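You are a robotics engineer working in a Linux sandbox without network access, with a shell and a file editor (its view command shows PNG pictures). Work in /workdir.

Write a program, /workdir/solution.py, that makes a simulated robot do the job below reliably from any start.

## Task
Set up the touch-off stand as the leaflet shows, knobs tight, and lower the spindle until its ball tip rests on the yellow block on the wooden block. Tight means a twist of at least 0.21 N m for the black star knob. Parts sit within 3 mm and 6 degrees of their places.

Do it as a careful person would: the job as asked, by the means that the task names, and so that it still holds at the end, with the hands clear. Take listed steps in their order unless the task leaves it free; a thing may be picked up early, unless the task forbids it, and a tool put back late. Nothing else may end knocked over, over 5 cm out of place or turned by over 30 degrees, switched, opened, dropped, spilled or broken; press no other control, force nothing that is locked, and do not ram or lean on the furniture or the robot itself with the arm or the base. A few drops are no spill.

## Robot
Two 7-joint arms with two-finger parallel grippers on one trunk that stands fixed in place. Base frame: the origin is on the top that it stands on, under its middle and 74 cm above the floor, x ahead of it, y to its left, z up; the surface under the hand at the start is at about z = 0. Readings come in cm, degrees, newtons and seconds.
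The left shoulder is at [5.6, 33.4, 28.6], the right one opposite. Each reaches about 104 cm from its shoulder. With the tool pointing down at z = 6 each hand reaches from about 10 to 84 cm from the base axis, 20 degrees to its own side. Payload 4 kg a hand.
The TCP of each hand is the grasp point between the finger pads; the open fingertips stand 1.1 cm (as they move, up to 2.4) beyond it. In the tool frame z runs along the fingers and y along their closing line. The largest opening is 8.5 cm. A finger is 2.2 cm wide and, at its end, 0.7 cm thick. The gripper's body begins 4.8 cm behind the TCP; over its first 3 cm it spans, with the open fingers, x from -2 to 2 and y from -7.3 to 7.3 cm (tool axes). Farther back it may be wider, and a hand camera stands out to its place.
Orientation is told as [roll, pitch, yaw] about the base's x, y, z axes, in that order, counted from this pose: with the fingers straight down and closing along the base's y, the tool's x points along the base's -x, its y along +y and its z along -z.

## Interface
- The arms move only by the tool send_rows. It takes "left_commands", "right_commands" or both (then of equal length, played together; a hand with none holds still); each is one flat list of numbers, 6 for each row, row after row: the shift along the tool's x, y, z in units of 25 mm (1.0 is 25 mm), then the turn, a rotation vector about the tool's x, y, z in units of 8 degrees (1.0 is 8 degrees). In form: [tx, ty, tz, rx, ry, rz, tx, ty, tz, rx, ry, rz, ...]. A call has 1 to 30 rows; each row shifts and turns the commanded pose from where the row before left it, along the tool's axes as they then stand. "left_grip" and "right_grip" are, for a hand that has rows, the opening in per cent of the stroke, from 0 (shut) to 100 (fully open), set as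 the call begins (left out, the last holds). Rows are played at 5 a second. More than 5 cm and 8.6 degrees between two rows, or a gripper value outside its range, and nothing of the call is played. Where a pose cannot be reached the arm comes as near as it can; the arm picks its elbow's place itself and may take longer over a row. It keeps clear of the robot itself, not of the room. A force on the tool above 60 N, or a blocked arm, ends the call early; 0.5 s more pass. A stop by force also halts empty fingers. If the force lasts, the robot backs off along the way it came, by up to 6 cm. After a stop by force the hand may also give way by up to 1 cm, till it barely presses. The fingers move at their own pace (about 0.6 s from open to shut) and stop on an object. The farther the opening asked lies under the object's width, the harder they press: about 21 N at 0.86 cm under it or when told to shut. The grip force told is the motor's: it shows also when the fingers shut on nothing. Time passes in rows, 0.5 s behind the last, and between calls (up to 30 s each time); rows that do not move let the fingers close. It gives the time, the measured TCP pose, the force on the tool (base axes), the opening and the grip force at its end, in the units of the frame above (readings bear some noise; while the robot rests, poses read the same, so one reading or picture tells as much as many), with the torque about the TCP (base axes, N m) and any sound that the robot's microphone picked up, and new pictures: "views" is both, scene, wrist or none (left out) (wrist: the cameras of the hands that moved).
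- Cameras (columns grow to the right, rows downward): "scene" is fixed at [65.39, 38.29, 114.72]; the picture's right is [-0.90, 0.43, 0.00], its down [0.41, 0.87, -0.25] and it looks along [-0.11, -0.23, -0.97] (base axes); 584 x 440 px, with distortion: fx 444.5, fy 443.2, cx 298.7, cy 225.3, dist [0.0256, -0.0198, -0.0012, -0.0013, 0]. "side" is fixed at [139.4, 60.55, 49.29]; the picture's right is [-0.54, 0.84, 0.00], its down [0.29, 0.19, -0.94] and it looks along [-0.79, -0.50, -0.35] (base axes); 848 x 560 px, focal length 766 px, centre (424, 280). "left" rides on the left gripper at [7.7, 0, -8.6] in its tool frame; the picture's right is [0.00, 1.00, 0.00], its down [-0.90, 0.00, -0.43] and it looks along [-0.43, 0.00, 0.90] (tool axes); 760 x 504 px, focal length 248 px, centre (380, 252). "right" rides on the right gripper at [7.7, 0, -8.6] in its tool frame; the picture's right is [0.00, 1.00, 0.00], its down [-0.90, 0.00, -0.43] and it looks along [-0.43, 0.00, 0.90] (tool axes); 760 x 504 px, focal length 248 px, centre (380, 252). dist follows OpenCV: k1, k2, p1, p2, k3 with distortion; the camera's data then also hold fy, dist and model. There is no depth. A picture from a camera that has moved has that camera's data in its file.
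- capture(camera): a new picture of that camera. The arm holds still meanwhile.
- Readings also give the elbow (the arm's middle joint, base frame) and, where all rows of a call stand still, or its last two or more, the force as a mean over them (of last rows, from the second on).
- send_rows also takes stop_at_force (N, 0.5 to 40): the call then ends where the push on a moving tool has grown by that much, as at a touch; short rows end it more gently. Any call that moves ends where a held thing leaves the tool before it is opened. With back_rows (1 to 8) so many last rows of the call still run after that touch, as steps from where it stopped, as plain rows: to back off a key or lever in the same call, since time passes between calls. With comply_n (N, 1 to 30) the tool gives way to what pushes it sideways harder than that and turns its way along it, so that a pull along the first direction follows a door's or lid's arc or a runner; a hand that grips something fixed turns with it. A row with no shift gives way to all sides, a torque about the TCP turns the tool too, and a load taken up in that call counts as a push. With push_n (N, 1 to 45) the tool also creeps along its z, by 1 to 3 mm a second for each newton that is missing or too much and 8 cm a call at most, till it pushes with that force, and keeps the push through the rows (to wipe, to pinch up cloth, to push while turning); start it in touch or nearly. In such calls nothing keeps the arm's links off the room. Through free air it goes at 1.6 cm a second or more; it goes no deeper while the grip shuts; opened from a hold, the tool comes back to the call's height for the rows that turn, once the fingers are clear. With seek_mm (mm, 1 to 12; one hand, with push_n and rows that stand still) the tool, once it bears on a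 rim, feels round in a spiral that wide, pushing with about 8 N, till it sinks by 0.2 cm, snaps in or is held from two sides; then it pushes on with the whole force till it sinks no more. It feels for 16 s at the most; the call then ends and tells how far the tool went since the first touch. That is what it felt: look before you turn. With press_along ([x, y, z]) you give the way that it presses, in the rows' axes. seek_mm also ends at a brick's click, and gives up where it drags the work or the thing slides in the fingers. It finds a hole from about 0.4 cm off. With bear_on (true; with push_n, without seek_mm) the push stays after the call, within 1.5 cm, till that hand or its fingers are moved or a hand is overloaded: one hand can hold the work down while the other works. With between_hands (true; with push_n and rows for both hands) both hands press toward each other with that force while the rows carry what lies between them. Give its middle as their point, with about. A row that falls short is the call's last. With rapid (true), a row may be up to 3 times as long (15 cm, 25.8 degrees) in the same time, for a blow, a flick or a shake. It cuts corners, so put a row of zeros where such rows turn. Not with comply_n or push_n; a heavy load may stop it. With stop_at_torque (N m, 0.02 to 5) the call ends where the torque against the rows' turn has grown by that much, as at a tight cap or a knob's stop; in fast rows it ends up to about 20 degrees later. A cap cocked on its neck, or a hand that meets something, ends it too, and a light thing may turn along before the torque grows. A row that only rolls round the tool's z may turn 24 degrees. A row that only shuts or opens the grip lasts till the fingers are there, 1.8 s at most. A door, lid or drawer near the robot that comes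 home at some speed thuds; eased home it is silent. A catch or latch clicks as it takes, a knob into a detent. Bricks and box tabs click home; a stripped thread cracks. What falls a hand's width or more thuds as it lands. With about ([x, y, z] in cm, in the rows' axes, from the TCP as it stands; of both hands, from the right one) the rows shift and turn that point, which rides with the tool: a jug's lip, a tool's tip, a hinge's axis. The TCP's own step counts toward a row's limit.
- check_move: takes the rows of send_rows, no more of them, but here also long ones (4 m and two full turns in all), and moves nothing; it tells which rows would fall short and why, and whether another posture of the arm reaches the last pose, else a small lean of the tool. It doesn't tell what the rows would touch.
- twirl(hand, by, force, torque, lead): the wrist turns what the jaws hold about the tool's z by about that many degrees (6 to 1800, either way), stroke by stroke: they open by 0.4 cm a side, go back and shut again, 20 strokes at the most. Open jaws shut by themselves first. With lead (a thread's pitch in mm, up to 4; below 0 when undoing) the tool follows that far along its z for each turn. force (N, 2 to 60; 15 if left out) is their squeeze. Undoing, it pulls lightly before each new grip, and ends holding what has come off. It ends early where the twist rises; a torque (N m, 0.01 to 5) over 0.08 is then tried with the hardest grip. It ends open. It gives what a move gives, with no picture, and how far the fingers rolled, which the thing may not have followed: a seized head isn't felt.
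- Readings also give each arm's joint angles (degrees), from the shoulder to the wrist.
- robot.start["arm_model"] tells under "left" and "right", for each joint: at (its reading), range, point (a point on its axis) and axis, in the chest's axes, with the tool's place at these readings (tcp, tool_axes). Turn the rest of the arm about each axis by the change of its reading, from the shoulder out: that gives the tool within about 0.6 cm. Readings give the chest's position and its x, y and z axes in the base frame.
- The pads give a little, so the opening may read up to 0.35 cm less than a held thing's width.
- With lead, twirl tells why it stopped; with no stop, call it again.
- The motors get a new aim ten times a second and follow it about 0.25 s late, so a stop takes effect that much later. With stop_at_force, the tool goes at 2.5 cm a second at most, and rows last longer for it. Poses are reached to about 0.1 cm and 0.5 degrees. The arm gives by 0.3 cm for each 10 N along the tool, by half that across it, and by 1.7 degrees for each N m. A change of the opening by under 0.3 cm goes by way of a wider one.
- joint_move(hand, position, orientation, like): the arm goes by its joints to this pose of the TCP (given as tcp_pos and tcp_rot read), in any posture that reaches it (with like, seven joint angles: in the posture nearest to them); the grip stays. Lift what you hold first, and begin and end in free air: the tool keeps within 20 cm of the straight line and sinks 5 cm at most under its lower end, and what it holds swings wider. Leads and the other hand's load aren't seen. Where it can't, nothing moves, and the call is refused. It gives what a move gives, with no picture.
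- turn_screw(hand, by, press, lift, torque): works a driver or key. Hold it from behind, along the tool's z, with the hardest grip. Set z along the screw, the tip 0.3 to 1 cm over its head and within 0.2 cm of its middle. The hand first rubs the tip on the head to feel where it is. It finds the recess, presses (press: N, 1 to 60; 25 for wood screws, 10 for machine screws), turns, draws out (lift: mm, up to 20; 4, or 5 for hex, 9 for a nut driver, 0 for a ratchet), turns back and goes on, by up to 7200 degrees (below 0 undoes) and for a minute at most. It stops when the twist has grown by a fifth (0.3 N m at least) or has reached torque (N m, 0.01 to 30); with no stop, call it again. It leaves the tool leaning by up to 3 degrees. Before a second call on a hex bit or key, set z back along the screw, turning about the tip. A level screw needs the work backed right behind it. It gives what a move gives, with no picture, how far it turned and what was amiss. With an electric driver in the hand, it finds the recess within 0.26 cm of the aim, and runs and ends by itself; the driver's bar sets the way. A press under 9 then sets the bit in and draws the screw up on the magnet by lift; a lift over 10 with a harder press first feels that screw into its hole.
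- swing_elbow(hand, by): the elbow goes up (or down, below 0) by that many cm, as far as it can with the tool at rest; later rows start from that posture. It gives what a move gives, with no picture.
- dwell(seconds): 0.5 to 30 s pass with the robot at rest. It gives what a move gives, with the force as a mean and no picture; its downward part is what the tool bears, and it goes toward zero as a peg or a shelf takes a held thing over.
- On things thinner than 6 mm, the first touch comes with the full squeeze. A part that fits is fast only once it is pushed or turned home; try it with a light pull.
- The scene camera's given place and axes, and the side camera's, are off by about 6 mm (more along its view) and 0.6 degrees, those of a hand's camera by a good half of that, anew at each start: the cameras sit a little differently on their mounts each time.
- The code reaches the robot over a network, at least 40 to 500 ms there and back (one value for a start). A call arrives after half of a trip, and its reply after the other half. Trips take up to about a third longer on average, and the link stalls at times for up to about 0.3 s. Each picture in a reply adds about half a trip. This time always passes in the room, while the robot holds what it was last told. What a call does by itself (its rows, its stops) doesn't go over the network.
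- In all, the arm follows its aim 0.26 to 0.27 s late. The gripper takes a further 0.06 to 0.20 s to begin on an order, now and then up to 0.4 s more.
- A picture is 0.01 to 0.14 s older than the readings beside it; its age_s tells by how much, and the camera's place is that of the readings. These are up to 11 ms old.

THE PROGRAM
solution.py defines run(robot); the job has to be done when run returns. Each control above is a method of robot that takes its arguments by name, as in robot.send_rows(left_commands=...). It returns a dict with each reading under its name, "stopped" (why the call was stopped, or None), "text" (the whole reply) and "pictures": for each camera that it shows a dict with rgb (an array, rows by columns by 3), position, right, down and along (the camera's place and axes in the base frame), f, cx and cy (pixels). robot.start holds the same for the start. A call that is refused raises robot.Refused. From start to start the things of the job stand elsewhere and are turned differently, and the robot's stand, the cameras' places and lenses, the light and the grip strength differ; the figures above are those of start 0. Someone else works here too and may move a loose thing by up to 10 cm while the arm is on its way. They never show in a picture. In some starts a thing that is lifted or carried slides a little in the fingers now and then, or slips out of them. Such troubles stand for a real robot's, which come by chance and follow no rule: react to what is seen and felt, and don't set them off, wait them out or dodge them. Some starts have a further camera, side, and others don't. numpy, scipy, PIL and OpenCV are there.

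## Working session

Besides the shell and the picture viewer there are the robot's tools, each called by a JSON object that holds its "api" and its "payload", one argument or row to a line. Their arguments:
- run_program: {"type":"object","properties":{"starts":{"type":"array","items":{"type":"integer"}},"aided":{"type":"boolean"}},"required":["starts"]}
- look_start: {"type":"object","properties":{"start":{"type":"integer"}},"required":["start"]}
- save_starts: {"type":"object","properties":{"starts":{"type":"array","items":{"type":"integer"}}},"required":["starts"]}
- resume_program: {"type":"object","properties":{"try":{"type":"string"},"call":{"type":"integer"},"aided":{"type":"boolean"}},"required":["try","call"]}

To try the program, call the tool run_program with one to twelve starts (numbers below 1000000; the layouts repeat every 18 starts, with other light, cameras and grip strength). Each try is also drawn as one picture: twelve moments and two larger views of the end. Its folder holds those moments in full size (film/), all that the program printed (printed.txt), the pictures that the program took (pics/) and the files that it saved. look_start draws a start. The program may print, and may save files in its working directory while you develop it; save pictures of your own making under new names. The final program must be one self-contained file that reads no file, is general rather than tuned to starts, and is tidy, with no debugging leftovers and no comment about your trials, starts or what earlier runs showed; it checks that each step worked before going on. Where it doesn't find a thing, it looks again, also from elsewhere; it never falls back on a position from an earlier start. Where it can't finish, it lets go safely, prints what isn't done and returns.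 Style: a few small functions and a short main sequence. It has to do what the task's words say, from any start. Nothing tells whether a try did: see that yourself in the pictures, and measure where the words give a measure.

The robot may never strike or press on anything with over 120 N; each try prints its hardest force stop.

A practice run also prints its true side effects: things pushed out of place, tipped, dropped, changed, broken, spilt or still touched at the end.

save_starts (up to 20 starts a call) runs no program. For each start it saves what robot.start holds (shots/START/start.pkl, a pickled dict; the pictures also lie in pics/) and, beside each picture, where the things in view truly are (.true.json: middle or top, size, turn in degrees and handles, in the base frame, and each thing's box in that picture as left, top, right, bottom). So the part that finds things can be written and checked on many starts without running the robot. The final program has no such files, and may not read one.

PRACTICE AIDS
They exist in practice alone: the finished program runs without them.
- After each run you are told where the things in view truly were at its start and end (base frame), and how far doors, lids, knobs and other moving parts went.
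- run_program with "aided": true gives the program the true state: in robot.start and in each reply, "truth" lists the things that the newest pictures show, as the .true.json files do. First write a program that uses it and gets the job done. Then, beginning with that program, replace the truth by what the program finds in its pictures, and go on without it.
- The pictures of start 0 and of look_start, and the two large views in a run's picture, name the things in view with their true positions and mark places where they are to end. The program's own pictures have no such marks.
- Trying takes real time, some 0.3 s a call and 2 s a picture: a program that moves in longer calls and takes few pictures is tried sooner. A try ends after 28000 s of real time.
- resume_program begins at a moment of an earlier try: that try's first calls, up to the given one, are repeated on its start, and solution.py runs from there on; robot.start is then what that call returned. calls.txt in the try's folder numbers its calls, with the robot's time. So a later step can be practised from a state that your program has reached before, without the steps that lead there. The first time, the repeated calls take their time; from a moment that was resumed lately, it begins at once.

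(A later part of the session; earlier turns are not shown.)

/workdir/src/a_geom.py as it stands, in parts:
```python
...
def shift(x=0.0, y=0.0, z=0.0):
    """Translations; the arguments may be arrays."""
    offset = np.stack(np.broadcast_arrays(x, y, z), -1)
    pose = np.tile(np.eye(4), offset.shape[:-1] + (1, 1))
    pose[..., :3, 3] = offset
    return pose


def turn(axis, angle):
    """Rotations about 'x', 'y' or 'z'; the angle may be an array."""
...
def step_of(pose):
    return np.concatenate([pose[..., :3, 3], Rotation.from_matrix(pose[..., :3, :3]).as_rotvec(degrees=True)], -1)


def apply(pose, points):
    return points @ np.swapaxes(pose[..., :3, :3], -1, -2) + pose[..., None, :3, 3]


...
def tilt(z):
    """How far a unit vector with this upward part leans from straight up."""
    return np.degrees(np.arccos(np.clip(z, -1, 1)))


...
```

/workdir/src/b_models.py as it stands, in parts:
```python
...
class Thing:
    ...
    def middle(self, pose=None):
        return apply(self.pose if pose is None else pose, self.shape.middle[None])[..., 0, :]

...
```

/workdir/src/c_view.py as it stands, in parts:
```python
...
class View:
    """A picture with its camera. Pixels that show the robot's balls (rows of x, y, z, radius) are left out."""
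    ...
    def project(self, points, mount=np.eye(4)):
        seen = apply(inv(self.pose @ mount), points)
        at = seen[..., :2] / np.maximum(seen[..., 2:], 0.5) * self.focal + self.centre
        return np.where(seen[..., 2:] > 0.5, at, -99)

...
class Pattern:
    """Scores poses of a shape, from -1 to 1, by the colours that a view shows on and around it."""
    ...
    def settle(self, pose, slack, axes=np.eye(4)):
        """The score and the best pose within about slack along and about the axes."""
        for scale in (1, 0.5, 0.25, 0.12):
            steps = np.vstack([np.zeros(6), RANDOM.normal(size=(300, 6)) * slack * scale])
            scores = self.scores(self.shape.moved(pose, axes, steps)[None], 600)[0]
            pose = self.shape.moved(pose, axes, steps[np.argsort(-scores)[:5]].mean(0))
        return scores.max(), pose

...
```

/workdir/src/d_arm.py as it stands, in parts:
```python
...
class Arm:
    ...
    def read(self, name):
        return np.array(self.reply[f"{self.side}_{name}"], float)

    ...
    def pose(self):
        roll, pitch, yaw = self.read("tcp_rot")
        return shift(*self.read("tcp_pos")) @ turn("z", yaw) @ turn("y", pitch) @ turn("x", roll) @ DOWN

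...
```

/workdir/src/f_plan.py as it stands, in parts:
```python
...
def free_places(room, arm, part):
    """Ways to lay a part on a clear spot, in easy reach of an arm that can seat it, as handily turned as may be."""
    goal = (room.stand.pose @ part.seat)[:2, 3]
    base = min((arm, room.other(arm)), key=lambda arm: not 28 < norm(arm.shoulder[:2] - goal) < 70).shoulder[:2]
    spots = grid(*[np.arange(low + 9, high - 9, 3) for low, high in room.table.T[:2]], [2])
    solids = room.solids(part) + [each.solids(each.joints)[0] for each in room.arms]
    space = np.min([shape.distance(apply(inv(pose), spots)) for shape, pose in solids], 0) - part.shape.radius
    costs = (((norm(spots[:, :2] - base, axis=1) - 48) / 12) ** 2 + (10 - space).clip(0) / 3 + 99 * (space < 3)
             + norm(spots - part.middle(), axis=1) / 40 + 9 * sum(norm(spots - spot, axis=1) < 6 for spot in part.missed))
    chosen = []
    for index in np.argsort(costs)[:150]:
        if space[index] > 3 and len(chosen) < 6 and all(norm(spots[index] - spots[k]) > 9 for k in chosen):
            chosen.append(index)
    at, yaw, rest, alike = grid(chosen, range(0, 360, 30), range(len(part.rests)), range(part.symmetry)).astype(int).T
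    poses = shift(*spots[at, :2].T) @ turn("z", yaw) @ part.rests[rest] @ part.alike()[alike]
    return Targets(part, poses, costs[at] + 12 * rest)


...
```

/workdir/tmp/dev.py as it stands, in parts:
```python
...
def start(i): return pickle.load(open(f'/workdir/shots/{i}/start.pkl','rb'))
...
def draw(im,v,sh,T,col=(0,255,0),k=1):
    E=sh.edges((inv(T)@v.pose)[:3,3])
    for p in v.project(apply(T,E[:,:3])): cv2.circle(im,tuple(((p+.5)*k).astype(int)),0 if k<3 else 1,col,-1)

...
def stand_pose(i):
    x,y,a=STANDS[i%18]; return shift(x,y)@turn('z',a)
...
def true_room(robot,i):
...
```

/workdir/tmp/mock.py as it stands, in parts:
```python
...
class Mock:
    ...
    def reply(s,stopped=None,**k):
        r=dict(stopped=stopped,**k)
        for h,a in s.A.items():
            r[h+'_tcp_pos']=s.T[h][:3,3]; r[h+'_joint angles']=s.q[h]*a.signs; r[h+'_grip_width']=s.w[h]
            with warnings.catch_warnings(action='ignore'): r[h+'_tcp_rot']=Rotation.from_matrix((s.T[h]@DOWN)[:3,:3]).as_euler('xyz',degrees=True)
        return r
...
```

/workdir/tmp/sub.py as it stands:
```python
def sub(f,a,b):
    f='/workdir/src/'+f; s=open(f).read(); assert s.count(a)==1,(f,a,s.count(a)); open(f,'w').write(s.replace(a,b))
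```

```bash
cd /workdir; python3 - <<'E'
exec(open('tmp/sub.py').read())
sub('f_plan.py','axis=1) - 48) / 12)','axis=1) - 53) / 14)')
E
export OMP_NUM_THREADS=1 OPENBLAS_NUM_THREADS=1; (timeout 560 python3 tmp/mock.py -p 0 1 2 4 5 6 7 8 9 > tmp/o1.txt 2>&1 &) ; timeout 560 python3 tmp/mock.py -p 10 11 12 13 14 15 16 17 > tmp/o2.txt 2>&1; sleep 15; cat tmp/o1.txt tmp/o2.txt | grep -v -E "insert tilt [0-9] |pick .* tilt [0-9] t" | uniq -c | cut -c5-
```

```text
  1 start 0
  1     pick yellow block left tilt 30 t=87
  1     lay_down
  1     pick bridge right tilt 30 t=161
  1     insert tilt 30 [ 58  32   0  86 -34  50  78]
  1     pick spindle right tilt 30 t=663
  1     insert tilt 60 [18 49  0 64 58 88 64]
  1 The stand is set up and the spindle rests on the block.
  1   clock 712 hops 32 pics 29 cpu 18
  1 start 1
  1     lay_down
  1     pick yellow block left tilt 15 t=119
  1     insert tilt 15 [ -35   36    0   76   12   77 -129]
  1     make_reachable
  1     drag
  1      -> [69.81 19.71  0.8 ]
  1 the bridge is not where it seemed to be
  1     pick bridge left tilt 30 t=195
  1     pick spindle left tilt 38 t=692
  1     insert tilt 52 [  1  34   0  87 -50  83 124]
  1 The stand is set up and the spindle rests on the block.
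  1   clock 738 hops 35 pics 31 cpu 23
  1 start 2
  1     pick bridge left tilt 23 t=120
  1     insert tilt 23 [-37  18   0 106  21  39 -51]
  1     pick spindle right tilt 22 t=624
  1     insert tilt 68 [ 72  51   0  68 -65  89 121]
  1 The stand is set up and the spindle rests on the block.
  1   clock 674 hops 32 pics 27 cpu 14
  1 start 4
  1     pick second knob right tilt 45 t=384
  1     lay_down
  1     pick bushing left tilt 38 t=638
  1     insert tilt 37 [-51  38   0  77  40  47 -75]
  1     pick spindle right tilt 21 t=681
  1     insert tilt 75 [ 56  41   0 100 -83  76 140]
  1 The stand is set up and the spindle rests on the block.
  1   clock 735 hops 36 pics 29 cpu 12
  1 start 5
  1     pick first knob left tilt 15 t=162
  1     lay_down
  1     pick second knob right tilt 38 t=403
  1     lay_down
  1     pick spindle right tilt 38 t=688
  1     insert tilt 52 [ 58  32   0  91 -52  79 124]
  1 The stand is set up and the spindle rests on the block.
  1   clock 734 hops 36 pics 31 cpu 20
  1 start 6
  1     pick spindle left tilt 30 t=631
  1     insert tilt 60 [-62  54   0  54  61  83  73]
  1 The stand is set up and the spindle rests on the block.
  1   clock 680 hops 31 pics 27 cpu 14
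  1 start 7
  1     lay_down
  1     pick bridge left tilt 37 t=155
  1     insert tilt 37 [-46  15   0 121  60  30 -95]
  1     pick spindle left tilt 45 t=662
  1     insert tilt 45 [ -55   23    0  101   52   64 -112]
  1 The stand is set up and the spindle rests on the block.
  1   clock 706 hops 30 pics 29 cpu 19
  1 start 10
  1     make_reachable
  1     drag
  1      -> [68.3 24.4  0.8]
  1 the bridge is not where it seemed to be
  1     pick bridge right tilt 35 t=163
  1     pick spindle right tilt 15 t=669
  1     insert tilt 75 [15 56  0 66 69 95 56]
  1 The stand is set up and the spindle rests on the block.
  1   clock 715 hops 32 pics 29 cpu 17
  1 start 11
  1     pick bushing right tilt 15 t=587
  1     insert tilt 15 [ 54   9   0 114  -9  70 -32]
  1     pick spindle left tilt 15 t=627
  1     insert tilt 75 [-32  42   0  97 -70  87 -39]
  1 The stand is set up and the spindle rests on the block.
  1   clock 679 hops 31 pics 27 cpu 12
  1 start 12
  1     pick bridge left tilt 52 t=127
  1     lay_down
  1     pick spindle right tilt 37 t=656
  1 the right arm finds no way
  1     pick spindle right tilt 37 t=659
  1 the right arm finds no way
  1     pick spindle right tilt 37 t=659
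  1 the right arm finds no way
  1     pick spindle right tilt 37 t=659
  8 the right arm finds no way
  1     insert tilt 53 [20 47  0 63 52 86 69]
  1 The stand is set up and the spindle rests on the block.
  1   clock 711 hops 34 pics 29 cpu 66
  1 start 13
  1     pick yellow block left tilt 22 t=94
  1     insert tilt 23 [-61  21   0 105  11  75  24]
  1     pick spindle right tilt 23 t=634
  1     insert tilt 68 [ 27  29   0 116  74  73  37]
  1 The stand is set up and the spindle rests on the block.
  1   clock 689 hops 34 pics 27 cpu 15
  1 start 14
  1     pick second knob left tilt 15 t=373
  1     lay_down
  1     pick spindle left tilt 27 t=664
  1     insert tilt 67 [-22  34   0 105 -58  87 -37]
  1 The stand is set up and the spindle rests on the block.
  1   clock 716 hops 36 pics 29 cpu 20
  1 start 15
  1     pick spindle right tilt 45 t=639
  1     insert tilt 45 [  31   22    0  102   45   75 -123]
  1 The stand is set up and the spindle rests on the block.
  1   clock 685 hops 33 pics 27 cpu 15
  1 start 16
  1     lay_down
  1     pick second knob left tilt 52 t=421
  1     lay_down
  1     pick spindle right tilt 27 t=714
  1     insert tilt 68 [-7 44  0 83 68 82 53]
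  1 The stand is set up and the spindle rests on the block.
  1   clock 766 hops 40 pics 31 cpu 22
  1 start 17
  1     pick bridge left tilt 23 t=128
  1     insert tilt 23 [-47  10   0 118  26  40 -66]
  1     pick spindle right tilt 27 t=624
  1 the right arm finds no way
  1     pick spindle right tilt 27 t=624
  1 the right arm finds no way
  1     pick spindle right tilt 27 t=624
  1 the right arm finds no way
  1     pick spindle right tilt 27 t=624
  1 the right arm finds no way
  1     pick spindle right tilt 27 t=624
  1 the right arm finds no way
  1     pick spindle right tilt 27 t=624
  1 the right arm finds no way
  1     pick spindle right tilt 27 t=624
  1 the right arm finds no way
  1     pick spindle right tilt 27 t=624
  1 the right arm finds no way
  1     pick spindle right tilt 27 t=624
  1 the right arm finds no way
  1     pick spindle right tilt 27 t=624
  1 the right arm finds no way
  1     pick spindle right tilt 27 t=624
  1 the right arm finds no way
  1     pick spindle right tilt 27 t=624
  1 the right arm finds no way
  1     pick spindle right tilt 27 t=624
  1 the right arm finds no way
  1     pick spindle right tilt 27 t=624
  1 the right arm finds no way
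  1     pick spindle right tilt 27 t=624
  1 the right arm finds no way
  1     pick spindle right tilt 27 t=624
  1 the right arm finds no way
  1     pick spindle right tilt 27 t=624
  1 the right arm finds no way
  1     pick spindle right tilt 27 t=624
  1 the right arm finds no way
  1     pick spindle right tilt 27 t=624
  1 the right arm finds no way
  1     pick spindle right tilt 27 t=624
  1 the right arm finds no way
  1     pick spindle right tilt 27 t=624
  1 the right arm finds no way
  1     pick spindle right tilt 27 t=624
  1 the right arm finds no way
  1     pick spindle right tilt 27 t=624
  1 the right arm finds no way
  1     pick spindle right tilt 27 t=624
  1 the right arm finds no way
  1 Not in place: spindle
  1   clock 627 hops 29 pics 24 cpu 157
```

```bash
cd /workdir; df -h . | tail -1; cat > tmp/tail.py <<'E'


# ================= development tail
import pickle as _pickle, time as _time, traceback as _tb
np.set_printoptions(precision=2, suppress=True, linewidth=200)
_LOG = []
class _Rec:
    def __init__(s, robot):
        s.r, s.start, s.Refused, s.clock, s.t0, s.truth = robot, robot.start, robot.Refused, 0, _time.time(), robot.start.get("truth")
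        _LOG.append(("start", {}, s.strip(robot.start)))
    def strip(s, r):
        return {**r, "pictures": {c: {k: v for k, v in p.items() if k != "rgb"} for c, p in r.get("pictures", {}).items()}}
    def __getattr__(s, name):
        def f(**k):
            try: r = getattr(s.r, name)(**k)
            except s.Refused as e:
                _LOG.append((name, k, str(e))); print("      REFUSED", len(_LOG) - 1, name, e); raise
            _LOG.append((name, k, s.strip(r))); s.clock = r.get("clock", s.clock); s.truth = r.get("truth") or s.truth
            h = k.get("hand") or ("left" if "left_commands" in k else "right")
            odd = [l for l in r.get("text", "").split("\n") if "sound" in l or "heard" in l]
            if name == "twirl": print("      twirl", len(_LOG) - 1, r.get("fingers rolled"), r.get("strokes"), r["stopped"], r[h + "_tcp_pos"], r[h + "_joint angles"], odd)
            elif r.get("stopped") or odd: print("      stop", len(_LOG) - 1, name, r.get("stopped", "")and r["stopped"][:70], r.get(h + "_tcp_pos"), r.get(h + "_contact_force"), r.get(h + "_moment"), odd)
            if name == "joint_move" and not r["stopped"]:
                d = abs(np.array(r[h + "_joint angles"]) - k["like"]).max()
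                if d > 8: print("      posture differs", len(_LOG) - 1, np.round(k["like"]), r[h + "_joint angles"])
            return r
        return f
_R = [None]
def _say(*a): print(f"  [{len(_LOG) - 1} t{_R[0].clock:.0f}/{_time.time() - _R[0].t0:.0f}]", *a, flush=True)
def _true(part):
    key = {"wooden block": "wood", "yellow block": "yellow"}.get(part.name, part.name.split()[-1])
    ts = [t for t in _R[0].truth or [] if key in t["name"]]
    if not ts or part.pose is None: return ""
    t = min(ts, key=lambda t: norm(part.middle() - t["centre"]))
    return f"err {part.middle() - t['centre']} true tilt {t['tilt']}"
def _wrap(name, after):
    f = globals()[name]
    def g(*a, **k):
        pre = a[1].grip.pose if name == "gauge" else None
        r = f(*a, **k); after(r, *a, **({"pre": pre} if name == "gauge" else {})); return r
    globals()[name] = g
_M = []
_wrap("refine", lambda r, *a: _M.append(r))
def _top(n): return " ".join(f"{m:.2f}" for m, _ in _M[-n:])
_wrap("calibrate", lambda r, room, arm: _say("calibrated", arm.side, step_of(room.stand.pose).round(3).tolist(), step_of(arm.mount)))
_wrap("take_stock", lambda r, room: _say("stock", room.table.tolist(), [(p.name, None if p.pose is None else p.middle().round(1).tolist()) for p in room.parts + [room.leaflet]]))
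_wrap("recognise", lambda r, room, part, view, thorough: thorough and _say("recognise", part.name, f"merit {r[0]:.2f} shown {r[2]:.2f} moved", part.middle(r[1]) - part.middle(), f"tilt {tilt(r[1][2, 2]):.0f}"))
_wrap("study", lambda r, room, part, view: _say("study", part.name, r, _true(part)))
_wrap("pick", lambda r, room, arm, part, grip, q: _say("picked", part.name, arm.side, f"tilt {tilt(-arm.pose[2, 2]):.0f} width {arm.opening} off", step_of(inv(grip.pose) @ arm.grip.pose)))
_wrap("gauge", lambda r, room, arm, pre: _say("gauge", _top(4), "slid", apply(inv(arm.grip.pose), arm.part.shape.middle[None])[0] - apply(inv(pre), arm.part.shape.middle[None])[0], f"ry {step_of(inv(arm.grip.pose) @ pre)[4]:.1f}", _true(arm.part)))
_wrap("lower", lambda r, arm, goal, entry: _say("lowered", f"{r:.2f} off", step_of(inv(goal) @ arm.part.pose), f"tool tilt {tilt(-arm.pose[2, 2]):.0f}"))
_wrap("shows_seated", lambda r, room, part, view: _say("seated?", part.name, r, _top(4 if part.shape is KNOB else 1), step_of(inv(room.stand.pose @ part.seat) @ max(_M[-4 if part.shape is KNOB else -1:], key=MERIT)[1]), _true(part)))
for _n in ("lay_down", "drag", "search", "make_reachable"): _wrap(_n, lambda r, *a, _n=_n: _say(_n, "done"))
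_run = run
def run(robot):
    _R[0] = _Rec(robot)
    try: _run(_R[0])
    except Exception: _tb.print_exc(); print(_tb.format_exc())
    finally: _say("end"); _pickle.dump(_LOG, open("log.pkl", "wb"))
E
cat > build.sh <<'E'
#!/bin/bash
# build.sh [dev]
cd /workdir
python3 - "$1" <<'P'
import glob,sys
s="\n\n\n".join(open(f).read().strip("\n") for f in sorted(glob.glob("src/[a-z]_*.py")))+"\n"
if sys.argv[1]=="dev": s+=open("tmp/tail.py").read()
open("solution.py","w").write(s); compile(s,"s","exec"); print(s.count("\n"),"lines")
P
E
chmod +x build.sh; ./build.sh dev; cat tmp/o1.txt | tail -20
```

```text
/dev/vda        252G  1.9G   80G   3% /
1323 lines
  clock 680 hops 31 pics 27 cpu 14
start 7
    pick spindle left tilt 0 t=41
    lay_down
    pick wooden block left tilt 8 t=72
    insert tilt 7 [-30  25   0  91   4  58 -33]
    pick yellow block left tilt 0 t=114
    insert tilt 0 [-28  30   0  84   0  66 -28]
    pick bridge left tilt 37 t=155
    insert tilt 37 [-46  15   0 121  60  30 -95]
    pick first knob right tilt 0 t=196
    insert tilt 0 [ 39  61   0  14   0 105  24]
    pick second knob left tilt 0 t=414
    insert tilt 0 [-34  19   0  95   0  67  11]
    pick bushing left tilt 8 t=628
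    insert tilt 8 [-26  34   0  73  -3  79 -25]
    pick spindle left tilt 45 t=662
    insert tilt 45 [ -55   23    0  101   52   64 -112]
The stand is set up and the spindle rests on the block.
  clock 706 hops 30 pics 29 cpu 19
```

{"api": "run_program", "payload": {
  "starts": [3,0],
  "aided": true
}}

```text
start 3: the program ran to its end; ended at 4470 s after 1702 calls; force stops 0; side effects: none; picture: runs/008_start3/film.png
truly, at the start (base frame, cm): small wooden block middle [53.7, -32.7, 2.1], turned -176.0 degrees; yellow setting block middle [54.2, 1.3, 1.2], turned -14.0 degrees; blue bridge middle [29.3, -8.9, 0.8], turned 98.0 degrees; brass guide bushing middle [58.6, -24.1, 1.6], turned -4.0 degrees; bench spindle middle [68.5, -19.2, 1.8], turned 86.0 degrees; black star knob middle [96.4, 0.3, 1.2], turned -19.0 degrees; black star knob middle [65.0, 1.2, 1.2], turned -3.0 degrees; touch-off leaflet middle [58.9, 16.6, 13.3], turned 2.0 degrees
truly, at the end (base frame, cm): small wooden block middle [60.0, -9.5, 3.5], turned -180.0 degrees; yellow setting block middle [60.1, -9.5, 6.2], turned 0.0 degrees; blue bridge middle [60.0, -9.5, 12.6], turned 0.0 degrees; brass guide bushing middle [58.6, -24.1, 1.6], turned -4.0 degrees; bench spindle middle [68.5, -19.2, 1.8], turned 86.0 degrees; black star knob middle [96.0, -25.5, 1.3], turned -46.0 degrees; black star knob middle [65.0, 1.2, 1.2], turned -3.0 degrees
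opped (right hand): the held thing left the tool; the commanded pose [92.04, -31.93, 29.53] [0.3, 0.2, -0.2] [0.0, -0.01, 0.09] ['heard: thud']
the first knob left the fingers
  [154 t396/666] search done
  [157 t406/681] recognise first knob merit 0.51 shown 1.00 moved [0.56 0.1  0.43] tilt 90
  [157 t406/681] study first knob True err [0.18 0.08 0.32] true tilt 65
the first knob needs another grip
  [160 t414/695] recognise first knob merit 0.45 shown 1.00 moved [-0.47 -0.08 -0.43] tilt 0
  [160 t414/698] study first knob False 
the first knob is not where it seemed to be
      posture differs 221 [ 22.  -1.  -5. 120.  -1.  61. -49.] [30.2, -1.0, 3.4, 119.6, -1.0, 60.6, -49.1]
the first knob is nowhere in sight
  [249 t651/1078] search done
  [253 t686/1119] recognise first knob merit 0.00 shown 0.00 moved [0. 0. 0.] tilt 0
  [253 t686/1123] study first knob False 
  [253 t686/1123] make_reachable done
      posture differs 311 [ 26.  -1.   1.  71.  15. 110. -77.] [35.5, -1.1, 10.7, 71.8, 15.6, 109.5, -76.9]
the first knob is nowhere in sight
the first knob is nowhere in sight
the first knob is nowhere in sight
the first knob is nowhere in sight
the first knob is nowhere in sight
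the first knob is nowhere in sight
the first knob is nowhere in sight
the first knob is nowhere in sight
the first knob is nowhere in sight
      posture differs 1062 [  54.    2.    0.  123.   36.   57. -104.] [44.7, 2.0, -9.0, 122.8, 36.3, 57.5, -104.1]
the first knob is nowhere in sight
      posture differs 1167 [ 23.  -3.  -6. 108.  19.  51. 111.] [13.9, -2.3, -15.0, 107.9, 18.7, 50.3, 111.3]
the first knob is nowhere in sight
      posture differs 1283 [ 17.   2.   8.  75.  -0.  95. -38.] [25.7, 2.1, 17.2, 74.8, -0.5, 95.6, -37.4]
the first knob is nowhere in sight
      REFUSED 1403 joint_move it found no way there; nothing moved
      REFUSED 1405 joint_move it found no way there; nothing moved
      REFUSED 1407 joint_move it found no way there; nothing moved
      REFUSED 1409 joint_move it found no way there; nothing moved
      REFUSED 1411 joint_move it found no way there; nothing moved
      REFUSED 1413 joint_move it found no way there; nothing moved
the first knob is nowhere in sight
the first knob is nowhere in sight
      posture differs 1539 [17.  1.  5. 79. -5. 95. 50.] [24.4, 0.3, 13.2, 79.7, -4.9, 95.2, 50.6]
the first knob is nowhere in sight
the first knob is nowhere in sight
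Not in place: first knob, second knob, bushing, spindle
  [1702 t4470/6289] end

start 0: the program ran to its end; ended at 250 s after 73 calls; force stops 0; side effects: to yellow is still touched; picture: runs/008_start0/film.png
truly, at the start (base frame, cm): small wooden block middle [66.4, 23.0, 2.1], turned -9.0 degrees; yellow setting block middle [89.2, 14.8, 1.2], turned 20.0 degrees; blue bridge middle [87.8, -1.0, 0.8], turned 34.0 degrees; brass guide bushing middle [30.4, -1.8, 1.6], turned 175.0 degrees; bench spindle middle [56.2, -3.8, 1.8], turned -120.0 degrees; black star knob middle [22.3, 2.2, 1.2], turned 134.0 degrees; black star knob middle [21.0, 17.7, 1.2], turned 110.0 degrees; touch-off leaflet middle [49.7, -20.5, 13.3], turned 171.0 degrees
truly, at the end (base frame, cm): small wooden block middle [49.9, 9.5, 3.5], turned 0.0 degrees; yellow setting block middle [35.0, 26.9, 63.3], turned 26.0 degrees; blue bridge middle [87.8, -1.0, 0.8], turned 34.0 degrees; brass guide bushing middle [30.4, -1.8, 1.6], turned 175.0 degrees; bench spindle middle [56.2, -3.8, 1.8], turned -120.0 degrees; black star knob middle [22.3, 2.2, 1.2], turned 134.0 degrees; black star knob middle [21.0, 17.7, 1.2], turned 110.0 degrees
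 stop 44 send_rows stopped in row 3 (left hand): the force on the tool changed by as much [49.54, 9.39, 6.85] [0.0, 0.3, 1.1] [0.0, 0.04, -0.01] []
  [44 t150/251] lowered 1.60 off [ 0.01 -0.03  1.6  -0.1   0.12  0.4 ] tool tilt 9
the wooden block did not come home
  [47 t158/265] gauge 0.64 0.65 0.67 0.67 slid [ 0.01  0.   -0.03] ry -0.2 err [ 0.11 -0.01  0.21] true tilt 0
      stop 51 send_rows stopped in row 3 (left hand): the force on the tool changed by as much [49.54, 9.22, 6.85] [-0.7, 0.3, 1.4] [0.03, 0.12, 0.01] []
  [51 t169/284] lowered 1.64 off [ 0.07 -0.06  1.64 -0.2   0.02 -0.02] tool tilt 9
the wooden block did not come home
  [54 t177/298] gauge 0.65 0.65 0.67 0.69 slid [-0.   -0.    0.03] ry -0.5 err [0.1  0.03 0.19] true tilt 0
      stop 58 send_rows stopped in row 9 (left hand): the force on the tool changed by as much [49.7, 9.48, 5.49] [3.9, 0.1, -0.9] [-0.01, -0.08, 0.0] []
  [58 t190/319] lowered 0.25 off [ 0.16  0.06  0.25  0.1  -0.15  0.03] tool tilt 10
  [62 t216/361] seated? wooden block True 0.78 [-0.01 -0.09 -0.    0.04 -1.28  0.36] err [-0.1  -0.09 -0.05] true tilt 0
  [65 t224/375] recognise yellow block merit 0.87 shown 1.00 moved [ 1.05 -0.28 -0.  ] tilt 0
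  [65 t224/376] study yellow block True err [ 0.01 -0.05  0.  ] true tilt 0
  [72 t241/398] picked yellow block left tilt 30 width 3.97 off [-0.05  0.    0.03  0.    0.1   0.  ]
there is no place for the yellow block
there is no place for the yellow block
there is no place for the yellow block
there is no place for the yellow block
there is no place for the yellow block
there is no place for the yellow block
there is no place for the yellow block
there is no place for the yellow block
there is no place for the yellow block
there is no place for the yellow block
there is no place for the yellow block
there is no place for the yellow block
there is no place for the yellow block
there is no place for the yellow block
there is no place for the yellow block
there is no place for the yellow block
there is no place for the yellow block
there is no place for the yellow block
there is no place for the yellow block
there is no place for the yellow block
there is no place for the yellow block
there is no place for the yellow block
there is no place for the yellow block
there is no place for the yellow block
there is no place for the yellow block
there is no place for the yellow block
Not in place: yellow block, bridge, first knob, second knob, bushing, spindle
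  [73 t250/413] end
```

```bash
cd /workdir; head -70 runs/008_start3/printed.txt | cut -c1-260; echo; head -22 runs/008_start0/printed.txt | cut -c1-400
```

```text
the stand and its leaflet are not in sight
  [16 t58/103] calibrated left [59.948, -9.526, 0.0, 0.0, 0.0, 0.139] [0.17 0.38 0.19 0.01 0.16 0.18]
  [26 t79/133] calibrated right [59.973, -9.549, 0.0, 0.0, 0.0, 0.078] [ 0.1   0.01 -0.21  0.48  0.04 -0.02]
  [26 t79/178] stock [[-9.0, -44.0, 0.0], [124.0, 42.0, 0.0]] [('wooden block', [53.4, -33.1, 2.0]), ('yellow block', [53.8, 1.0, 1.2]), ('bridge', [28.9, -9.3, 0.8]), ('first knob', [96.8, 0.1, 1.2]), ('second knob', [64.9, 1.2, 1.2]), ('bushing', [58.4, -24.
  [29 t115/213] recognise wooden block merit 0.82 shown 1.00 moved [0.17 0.39 0.  ] tilt 0
  [29 t115/213] study wooden block True err [-0.08 -0.03 -0.05] true tilt 0
  [36 t131/232] picked wooden block right tilt 7 width 5.39 off [ 0.04 -0.    0.11  0.   -0.4   0.  ]
  [39 t136/249] gauge 0.66 0.67 0.68 0.67 slid [ 0.05  0.   -0.46] ry -2.7 err [ 0.08 -0.07  0.44] true tilt 0
      stop 43 send_rows stopped in row 5 (right hand): the force on the tool changed by as muc [21.07, 15.98, 3.95] [0.3, -2.4, 1.9] [0.07, 0.0, 0.0] []
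  [43 t145/262] lowered 0.45 off [ 0.09 -0.06  0.45 -0.1   0.31 -0.02] tool tilt 10
  [45 t150/268] lay_down done
  [48 t153/276] recognise wooden block merit 0.84 shown 1.00 moved [-0.08 -0.11 -0.45] tilt 0
  [48 t153/276] study wooden block True err [-0.09 -0.09 -0.05] true tilt 0
  [55 t168/294] picked wooden block right tilt 8 width 5.41 off [-0.03  0.   -0.07  0.    0.4   0.  ]
      stop 56 joint_move stopped (right hand): the held thing left the tool; the commanded pose [24.75, 11.1, 24.01] [-0.1, 1.5, 0.2] [0.0, -0.02, 0.01] ['heard: thud']
the wooden block left the fingers
  [60 t172/313] search done
  [63 t182/324] recognise wooden block merit 0.89 shown 1.00 moved [-0.08  0.03  0.  ] tilt 0
  [63 t182/324] study wooden block True err [ 0.   -0.07 -0.05] true tilt 0
  [70 t198/342] picked wooden block right tilt 8 width 5.4 off [ 0.03  0.   -0.02 -0.    0.1   0.  ]
  [73 t202/354] gauge 0.65 0.66 0.69 0.68 slid [ 0.    0.   -0.02] ry -0.9 err [-0.03  0.02  0.02] true tilt 0
      stop 77 send_rows stopped in row 11 (right hand): the force on the tool changed by as mu [59.87, -9.49, 5.49] [-2.8, 0.0, 1.3] [-0.02, -0.04, -0.01] []
  [77 t215/374] lowered 0.01 off [ 0.05  0.05  0.01 -0.1   0.13  0.31] tool tilt 8
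  [80 t223/387] seated? wooden block True 0.76 [-0.08  0.01 -0.13  0.01  0.95  0.33] err [-0.03 -0.05 -0.05] true tilt 0
  [83 t228/398] recognise yellow block merit 0.95 shown 1.00 moved [0.39 0.31 0.  ] tilt 0
  [83 t228/398] study yellow block True err [-0.04 -0.03  0.  ] true tilt 0
  [90 t246/419] picked yellow block right tilt 0 width 3.95 off [ 0.05  0.   -0.11  0.   -0.1   0.  ]
  [92 t248/426] gauge 0.60 0.60 0.63 0.63 slid [-0.   0.  -0.1] ry -0.2 err [-0.03  0.06  0.08] true tilt 0
      stop 96 send_rows stopped in row 7 (right hand): the force on the tool changed by as muc [60.07, -9.52, 7.86] [0.1, -0.3, 0.3] [0.0, 0.05, 0.0] []
  [96 t259/443] lowered 0.09 off [-0.05 -0.02  0.09  0.2   0.08 -0.08] tool tilt 0
  [99 t266/452] seated? yellow block True 0.82 [ 0.02 -0.02  0.03 -0.07  1.32  0.18] err [-0.13 -0.05  0.  ] true tilt 0
  [103 t273/465] recognise bridge merit 0.94 shown 1.00 moved [ 0.37  0.4  -0.  ] tilt 0
  [103 t273/465] study bridge True err [-0.03 -0.03  0.  ] true tilt 0
  [110 t289/484] picked bridge right tilt 8 width 5.4 off [ 0.05  0.   -0.06  0.   -0.1   0.  ]
  [113 t294/495] gauge 0.67 0.66 0.68 0.69 slid [-0.01 -0.   -0.07] ry -0.1 err [-0.06 -0.04 -0.02] true tilt 0
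      stop 117 send_rows stopped in row 15 (right hand): the force on the tool changed by as mu [60.19, -9.52, 14.31] [0.6, -0.2, -2.5] [-0.02, 0.1, -0.04] []
  [117 t303/509] lowered 0.05 off [ 0.04 -0.03  0.05  0.   -0.06  0.02] tool tilt 8
  [120 t308/517] seated? bridge True 0.87 [-0.07 -0.01 -0.02 -0.    0.24  0.07] err [-0.03 -0.05  0.  ] true tilt 0
  [124 t317/530] recognise first knob merit 0.69 shown 1.00 moved [-0.43  0.19  0.  ] tilt 0
  [124 t317/531] study first knob True err [ 0.02 -0.06 -0.02] true tilt 0
  [131 t333/550] picked first knob right tilt 52 width 3.13 off [ 0.05  0.   -0.   -0.   -0.3   0.  ]
      REFUSED 132 joint_move it found no way there; nothing moved
      REFUSED 134 joint_move it found no way there; nothing moved
      stop 135 joint_move stopped (right hand): the held thing left the tool; the commanded pose [92.04, -31.93, 29.53] [0.3, 0.2, -0.2] [0.0, -0.01, 0.09] ['heard: thud']
the first knob left the fingers
  [154 t396/666] search done
  [157 t406/681] recognise first knob merit 0.51 shown 1.00 moved [0.56 0.1  0.43] tilt 90
  [157 t406/681] study first knob True err [0.18 0.08 0.32] true tilt 65
the first knob needs another grip
  [160 t414/695] recognise first knob merit 0.45 shown 1.00 moved [-0.47 -0.08 -0.43] tilt 0
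  [160 t414/698] study first knob False 
the first knob is not where it seemed to be
      posture differs 221 [ 22.  -1.  -5. 120.  -1.  61. -49.] [30.2, -1.0, 3.4, 119.6, -1.0, 60.6, -49.1]
the first knob is nowhere in sight
  [249 t651/1078] search done
  [253 t686/1119] recognise first knob merit 0.00 shown 0.00 moved [0. 0. 0.] tilt 0
  [253 t686/1123] study first knob False 
  [253 t686/1123] make_reachable done
      posture differs 311 [ 26.  -1.   1.  71.  15. 110. -77.] [35.5, -1.1, 10.7, 71.8, 15.6, 109.5, -76.9]
the first knob is nowhere in sight
the first knob is nowhere in sight
the first knob is nowhere in sight
the first knob is nowhere in sight
the first knob is nowhere in sight
the first knob is nowhere in sight
the first knob is nowhere in sight
the first knob is nowhere in sight
the first knob is nowhere in sight
      posture differs 1062 [  54.    2.    0.  123.   36.   57. -104.] [44.7, 2.0, -9.0, 122.8, 36.3, 57.5, -104.1]
the first knob is nowhere in sight

  [10 t48/83] calibrated right [49.957, 9.457, 0.0, 0.0, 0.0, 179.887] [-0.02 -0.25  0.19 -0.03 -0.18 -0.07]
  [20 t71/115] calibrated left [49.797, 9.414, 0.0, 0.0, 0.0, 179.687] [-0.14  0.26 -0.34 -0.59 -0.31 -0.1 ]
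  [20 t71/134] stock [[-14.0, -44.0, 0.0], [119.0, 43.0, 0.0]] [('wooden block', [65.6, 23.3, 2.0]), ('yellow block', [88.2, 15.0, 1.2]), ('bridge', [86.5, -0.4, 0.8]), ('first knob', [22.4, 2.4, 1.2]), ('second knob', [19.0, 17.5, 1.2]), ('bushing', [29.8, -1.2, 1.5]), ('spindle', [56.5, -3.7, 1.8]), ('leaflet', [49.0, -20.7, 11.7])]
  [23 t99/163] recognise wooden block merit 0.80 shown 1.00 moved [ 0.85 -0.34 -0.  ] tilt 0
  [23 t99/163] study wooden block True err [ 0.01 -0.04 -0.05] true tilt 0
  [30 t115/183] picked wooden block left tilt 8 width 5.4 off [-0.08 -0.    0.    0.    0.    0.  ]
  [33 t119/192] gauge 0.68 0.69 0.74 0.74 slid [ 0.04 -0.   -0.31] ry -0.7 err [0.11 0.07 0.3 ] true tilt 0
      stop 37 send_rows stopped in row 4 (left hand): the force on the tool changed by as much [49.65, 9.36, 6.76] [3.0, 0.2, -0.2] [0.01, -0.09, 0.02] []
  [37 t131/214] lowered 1.62 off [ 0.14 -0.06  1.62  0.   -0.64  0.01] tool tilt 9
the wooden block did not come home
  [40 t139/229] gauge 0.68 0.68 0.68 0.68 slid [-0.01 -0.    0.1 ] ry -1.0 err [0.1  0.03 0.16] true tilt 0
      stop 44 send_rows stopped in row 3 (left hand): the force on the tool changed by as much [49.54, 9.39, 6.85] [0.0, 0.3, 1.1] [0.0, 0.04, -0.01] []
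  [44 t150/251] lowered 1.60 off [ 0.01 -0.03  1.6  -0.1   0.12  0.4 ] tool tilt 9
the wooden block did not come home
  [47 t158/265] gauge 0.64 0.65 0.67 0.67 slid [ 0.01  0.   -0.03] ry -0.2 err [ 0.11 -0.01  0.21] true tilt 0
      stop 51 send_rows stopped in row 3 (left hand): the force on the tool changed by as much [49.54, 9.22, 6.85] [-0.7, 0.3, 1.4] [0.03, 0.12, 0.01] []
  [51 t169/284] lowered 1.64 off [ 0.07 -0.06  1.64 -0.2   0.02 -0.02] tool tilt 9
the wooden block did not come home
  [54 t177/298] gauge 0.65 0.65 0.67 0.69 slid [-0.   -0.    0.03] ry -0.5 err [0.1  0.03 0.19] true tilt 0
      stop 58 send_rows stopped in row 9 (left hand): the force on the tool changed by as much [49.7, 9.48, 5.49] [3.9, 0.1, -0.9] [-0.01, -0.08, 0.0] []
  [58 t190/319] lowered 0.25 off [ 0.16  0.06  0.25  0.1  -0.15  0.03] tool tilt 10
  [62 t216/361] seated? wooden block True 0.78 [-0.01 -0.09 -0.    0.04 -1.28  0.36] err [-0.1  -0.09 -0.05] true tilt 0
```

```bash
cd /workdir; cat >> tmp/dev.py <<'E'

class Log:
    def __init__(s,name):
        s.dir=glob.glob(f'/workdir/runs/{name}*')[0]; s.L=pickle.load(open(s.dir+'/log.pkl','rb')); s.i=int(s.dir.split('start')[-1])
        s.n=np.cumsum([not isinstance(r,str) for _,_,r in s.L])-1
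    def reply(s,k):
        r=dict(s.L[k][2]); r['pictures']={c:{**p,'rgb':cv2.imread(s.file(k,c))[...,::-1]} for c,p in r['pictures'].items()}; return r
    def file(s,k,c):
        if not hasattr(s,'files'):
            ks=[j for j,l in enumerate(s.L) if j and not isinstance(l[2],str) and l[2]['pictures']]
            fs=sorted((f for f in glob.glob(s.dir+'/pics/*.png') if '/000_' not in f),key=lambda f:int(f.split('/')[-1].split('_')[0])); s.files=dict(zip(ks,fs))
        return s.files[k] if k else f'{s.dir}/pics/000_{c}.png'
    def readings(s,k):
        while isinstance(s.L[k][2],str) or 'left_tcp_pos' not in s.L[k][2]: k-=1
        return s.L[k][2]
    def room(s):
        s.start=s.reply(0); return true_room(s,s.i)
    def view(s,room,k):
        for a in room.arms: a.reply=s.readings(k)
        (c,p),=s.reply(k)['pictures'].items(); return room.view(c,p)
    def caps(s): return [(k,l[1]['camera']) for k,l in enumerate(s.L) if l[0]=='capture']
def montage(ims,n,f='/workdir/tmp/a.png'):
    ims=list(ims)
    while len(ims)%n: ims.append(ims[0]*0)
    cv2.imwrite(f,np.vstack([np.hstack(ims[i:i+n]) for i in range(0,len(ims),n)])[...,::-1])
def overlay(v,items,box=None,k=1,mask=None):
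    im=v.rgb.clip(0,255); im=(im*(.6+.4*(v.clear if mask is None else mask)[...,None])).astype(np.uint8); im=cv2.resize(im,None,fx=k,fy=k,interpolation=cv2.INTER_CUBIC)
    for (sh,T),col in zip(items,[(0,255,0),(255,0,0),(0,255,255)]*5): draw(im,v,sh,T,col,k)
    return im if box is None else im[box[1]*k:box[3]*k,box[0]*k:box[2]*k]
E
cat > tmp/t18.py <<'E'
exec(open('/workdir/tmp/dev.py').read())
ims=[]
for name in ('008_start0','008_start3'):
    g=Log(name); room=g.room(); caps=g.caps()
    if name.endswith('3'): caps=caps[4:]
    for grp in (caps[:3],caps[3:6]):
        vs=[g.view(room,k) for k,_ in grp]; print(name,grp,[v.pose[:3,3].round() for v in vs])
        for off in ((0,0,0),(.5,-.4,.7),(-.5,.4,-.7)):
            pose=stand_pose(g.i)@shift(*off[:2])@turn('z',off[2])
            pose=Pattern(STAND,vs[0],vs[0].clear).settle(pose,FLAT*2)[1]
            pose,mount,share=fit(STAND,pose,vs,FLAT*2,mount_slack=[.3]*3+[.5]*3,reach=.8)
            print('  ',step_of(inv(stand_pose(g.i))@pose)[[0,1,5]],step_of(mount),round(share,2))
        if name.endswith('0'):
            for v in vs:
                v.pose=v.pose@mount; c=v.project(pose[None,:3,3])[0].astype(int); ims.append(overlay(v,[(STAND,pose)],(c[0]-130,max(0,c[1]-130),c[0]+130,max(0,c[1]-130)+260),2))
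montage(ims,3)
E
python3 tmp/t18.py
```

```text
008_start0 [(4, 'right'), (7, 'right'), (10, 'right')] [array([46., 17., 31.]), array([55., 15., 31.]), array([56.,  6., 31.])]
   [ 0.04  0.14 -0.11] [-0.02 -0.25  0.19 -0.03 -0.18 -0.08] 0.82
   [ 0.04  0.14 -0.11] [-0.02 -0.25  0.19 -0.03 -0.18 -0.07] 0.82
   [ 0.04  0.14 -0.11] [-0.02 -0.25  0.19 -0.03 -0.18 -0.07] 0.82
008_start0 [(14, 'left'), (17, 'left'), (20, 'left')] [array([45.,  4., 31.]), array([56.,  4., 31.]), array([52., 17., 31.])]
   [ 0.21  0.18 -0.32] [-0.13  0.29 -0.36 -0.57 -0.35 -0.12] 0.75
   [ 0.21  0.18 -0.32] [-0.13  0.28 -0.36 -0.58 -0.34 -0.12] 0.76
   [ 0.21  0.19 -0.32] [-0.15  0.24 -0.33 -0.61 -0.28 -0.08] 0.75
008_start3 [(10, 'left'), (13, 'left'), (16, 'left')] [array([60., -9., 32.]), array([59., -9., 32.]), array([66.,  4., 28.])]
   [-0.05  0.    0.14] [0.17 0.38 0.19 0.01 0.16 0.18] 0.87
   [-0.05  0.    0.14] [0.17 0.38 0.19 0.01 0.16 0.18] 0.87
   [-0.05  0.    0.14] [0.17 0.38 0.19 0.01 0.17 0.18] 0.88
008_start3 [(20, 'right'), (23, 'right'), (26, 'right')] [array([57., -3., 31.]), array([66., -5., 31.]), array([ 65., -16.,  31.])]
   [-0.03 -0.02  0.07] [ 0.1   0.01 -0.21  0.48  0.04 -0.01] 0.9
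   [-0.03 -0.02  0.07] [ 0.1   0.01 -0.21  0.48  0.04 -0.01] 0.89
   [-0.03 -0.02  0.08] [ 0.1   0.01 -0.21  0.48  0.04 -0.02] 0.9
```

View /workdir/tmp/a.png

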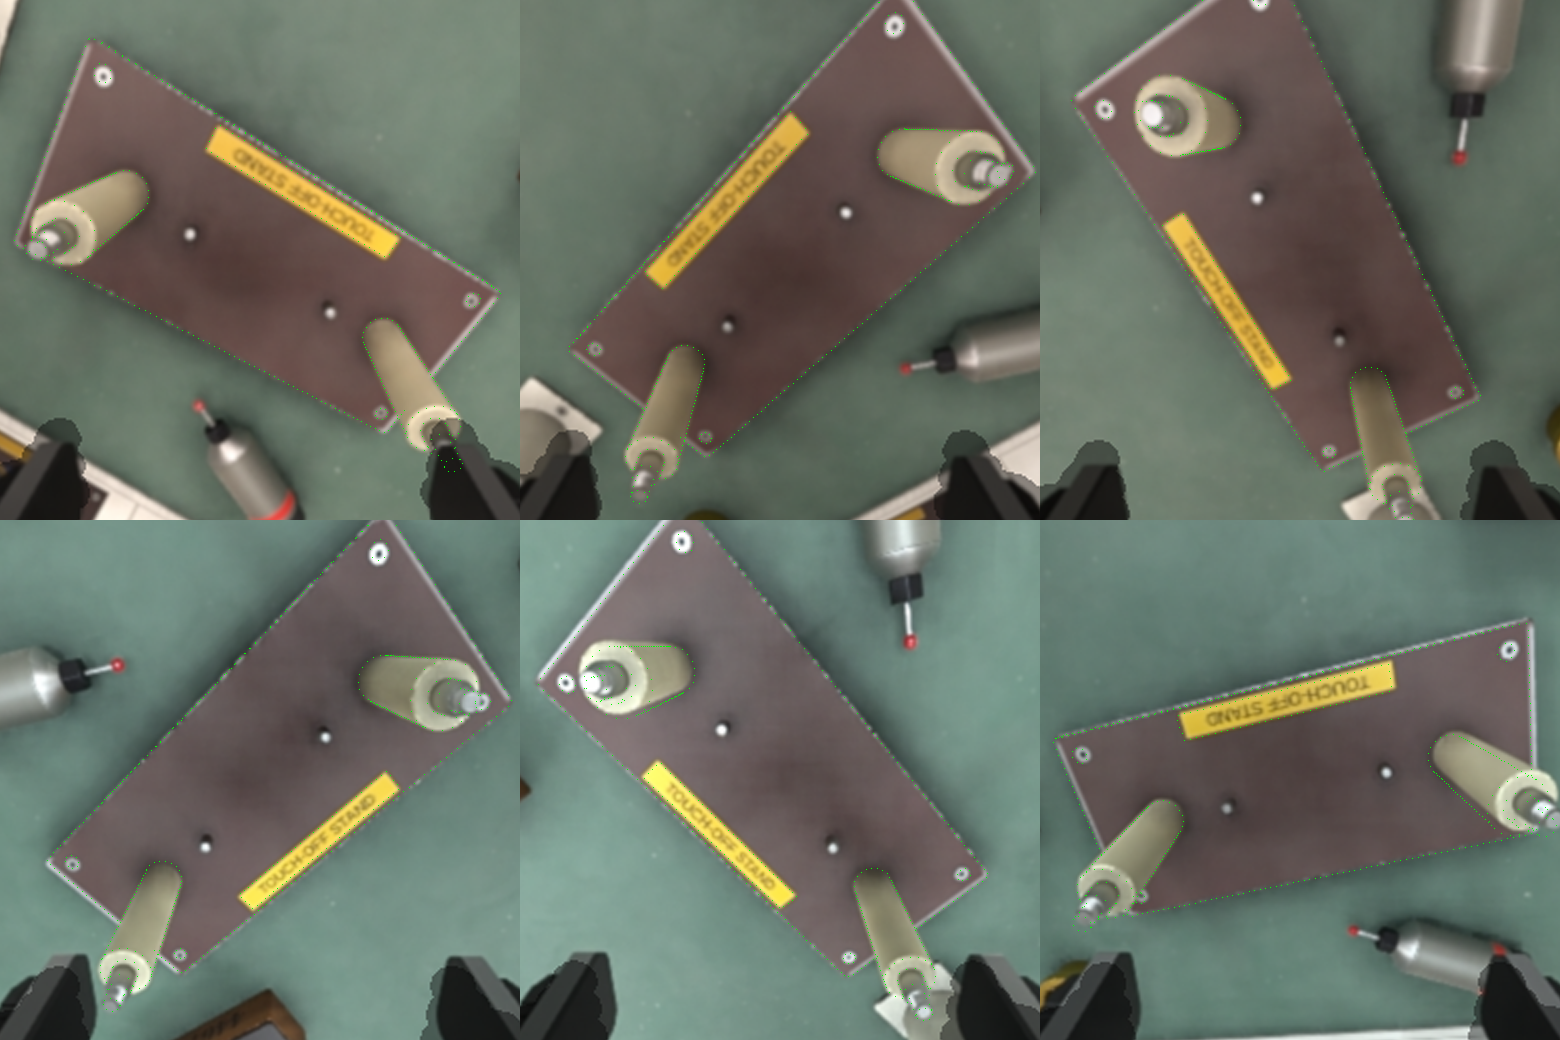

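```bash
cd /workdir; cat > tmp/t19.py <<'E'
exec(open('/workdir/tmp/dev.py').read())
for name in ('008_start0','008_start3'):
    g=Log(name); room=g.room(); caps=g.caps()
    if name.endswith('3'): caps=caps[4:]
    for k,c in caps[:6]:
        v=g.view(room,k); p=g.L[k][2]['pictures'][c]; arm=room.arms[c=='right']
        pose=stand_pose(g.i)@shift(.03,.1*(g.i==0))
        _,mount,share=fit(STAND,pose,[v],np.zeros(6),mount_slack=[.3]*3+[.5]*3,reach=.8)
        _,m2,share2=fit(STAND,pose,[View(g.reply(k)['pictures'][c],mount,[])],np.zeros(6),mount_slack=[.3]*3+[.5]*3,reach=.3)
        print(name,k,c,{a:p[a] for a in p if a in('f','cx','cy','fy','dist','age_s')},step_of(mount),round(share,2),step_of(mount@m2),round(share2,2),'cam in tool',step_of(inv(arm.pose)@v.pose), g.readings(k)[c+'_tcp_rot'])
E
python3 tmp/t19.py
```

```text
008_start0 4 right {'f': 248.5, 'cx': 380.0, 'cy': 252.0, 'age_s': 0.052} [-0.02 -0.25  0.19  0.04 -0.1  -0.13] 0.86 [-0.01 -0.28  0.2  -0.02 -0.12 -0.15] 0.85 cam in tool [  7.67  -0.04  -8.74 -20.05 -20.05  88.39] [-0.1, 0.0, -60.2]
008_start0 7 right {'f': 248.5, 'cx': 380.0, 'cy': 252.0, 'age_s': 0.036} [-0.09 -0.3   0.21 -0.06 -0.   -0.13] 0.83 [-0.1  -0.34  0.22 -0.13  0.02 -0.12] 0.83 cam in tool [  7.64  -0.01  -8.73 -20.03 -19.92  88.39] [-0.1, 0.0, -135.3]
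008_start0 10 right {'f': 248.5, 'cx': 380.0, 'cy': 252.0, 'age_s': 0.05} [-0.01 -0.22  0.13 -0.07 -0.26 -0.26] 0.79 [-0.   -0.26  0.14 -0.12 -0.29 -0.31] 0.81 cam in tool [  7.64   0.05  -8.72 -19.93 -19.96  88.31] [-0.1, -0.1, 149.9]
008_start0 14 left {'f': 248.5, 'cx': 380.0, 'cy': 252.0, 'age_s': 0.043} [-0.25  0.38 -0.09 -0.46 -0.1  -0.13] 0.84 [-0.35  0.4  -0.07 -0.44  0.07 -0.15] 0.86 cam in tool [  7.78   0.05  -8.64 -19.94 -20.09  88.37] [0.1, -0.1, 46.8]
008_start0 17 left {'f': 248.5, 'cx': 380.0, 'cy': 252.0, 'age_s': 0.027} [-0.19  0.35 -0.13 -0.42 -0.38 -0.3 ] 0.87 [-0.17  0.35 -0.15 -0.44 -0.42 -0.33] 0.87 cam in tool [  7.63   0.05  -8.61 -19.91 -19.98  88.36] [0.2, 0.0, 136.8]
008_start0 20 left {'f': 248.5, 'cx': 380.0, 'cy': 252.0, 'age_s': 0.027} [-0.21  0.38 -0.06 -0.31 -0.18 -0.26] 0.9 [-0.22  0.4  -0.07 -0.29 -0.15 -0.28] 0.9 cam in tool [  7.7   -0.09  -8.64 -20.06 -19.89  88.33] [0.1, 0.0, -103.2]
008_start3 10 left {'f': 248.5, 'cx': 380.0, 'cy': 252.0, 'age_s': 0.08} [0.13 0.41 0.18 0.01 0.09 0.28] 0.87 [0.11 0.45 0.2  0.09 0.11 0.3 ] 0.88 cam in tool [  7.73   0.06  -8.66 -19.96 -19.97  88.31] [0.0, 15.0, 66.3]
008_start3 13 left {'f': 248.5, 'cx': 380.0, 'cy': 252.0, 'age_s': 0.079} [ 0.06  0.29  0.14 -0.06  0.21  0.29] 0.83 [0.06 0.32 0.16 0.   0.22 0.3 ] 0.82 cam in tool [  7.65   0.08  -8.63 -19.92 -19.96  88.32] [-0.2, 15.1, 126.2]
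008_start3 16 left {'f': 248.5, 'cx': 380.0, 'cy': 252.0, 'age_s': 0.09} [ 0.24  0.28  0.17 -0.13  0.16  0.31] 0.88 [ 0.26  0.31  0.18 -0.07  0.12  0.32] 0.86 cam in tool [  7.63  -0.07  -8.68 -20.   -19.92  88.34] [0.3, -15.1, -113.6]
008_start3 20 right {'f': 248.5, 'cx': 380.0, 'cy': 252.0, 'age_s': 0.071} [ 0.17 -0.02 -0.2   0.45 -0.    0.  ] 0.89 [ 0.19  0.02 -0.21  0.51 -0.05  0.02] 0.88 cam in tool [  7.67  -0.04  -8.71 -20.03 -20.01  88.35] [0.1, 0.0, -66.4]
008_start3 23 right {'f': 248.5, 'cx': 380.0, 'cy': 252.0, 'age_s': 0.093} [ 0.03 -0.05 -0.23  0.41  0.25  0.06] 0.89 [ 0.01 -0.02 -0.24  0.47  0.28  0.06] 0.89 cam in tool [  7.64  -0.    -8.68 -20.   -20.    88.28] [-0.1, 0.0, -141.4]
008_start3 26 right {'f': 248.5, 'cx': 380.0, 'cy': 252.0, 'age_s': 0.084} [ 0.09 -0.05 -0.2   0.42 -0.09  0.02] 0.92 [ 0.11 -0.03 -0.21  0.45 -0.15  0.01] 0.91 cam in tool [  7.67   0.06  -8.69 -19.96 -19.96  88.3 ] [-0.1, -0.1, 128.5]
```

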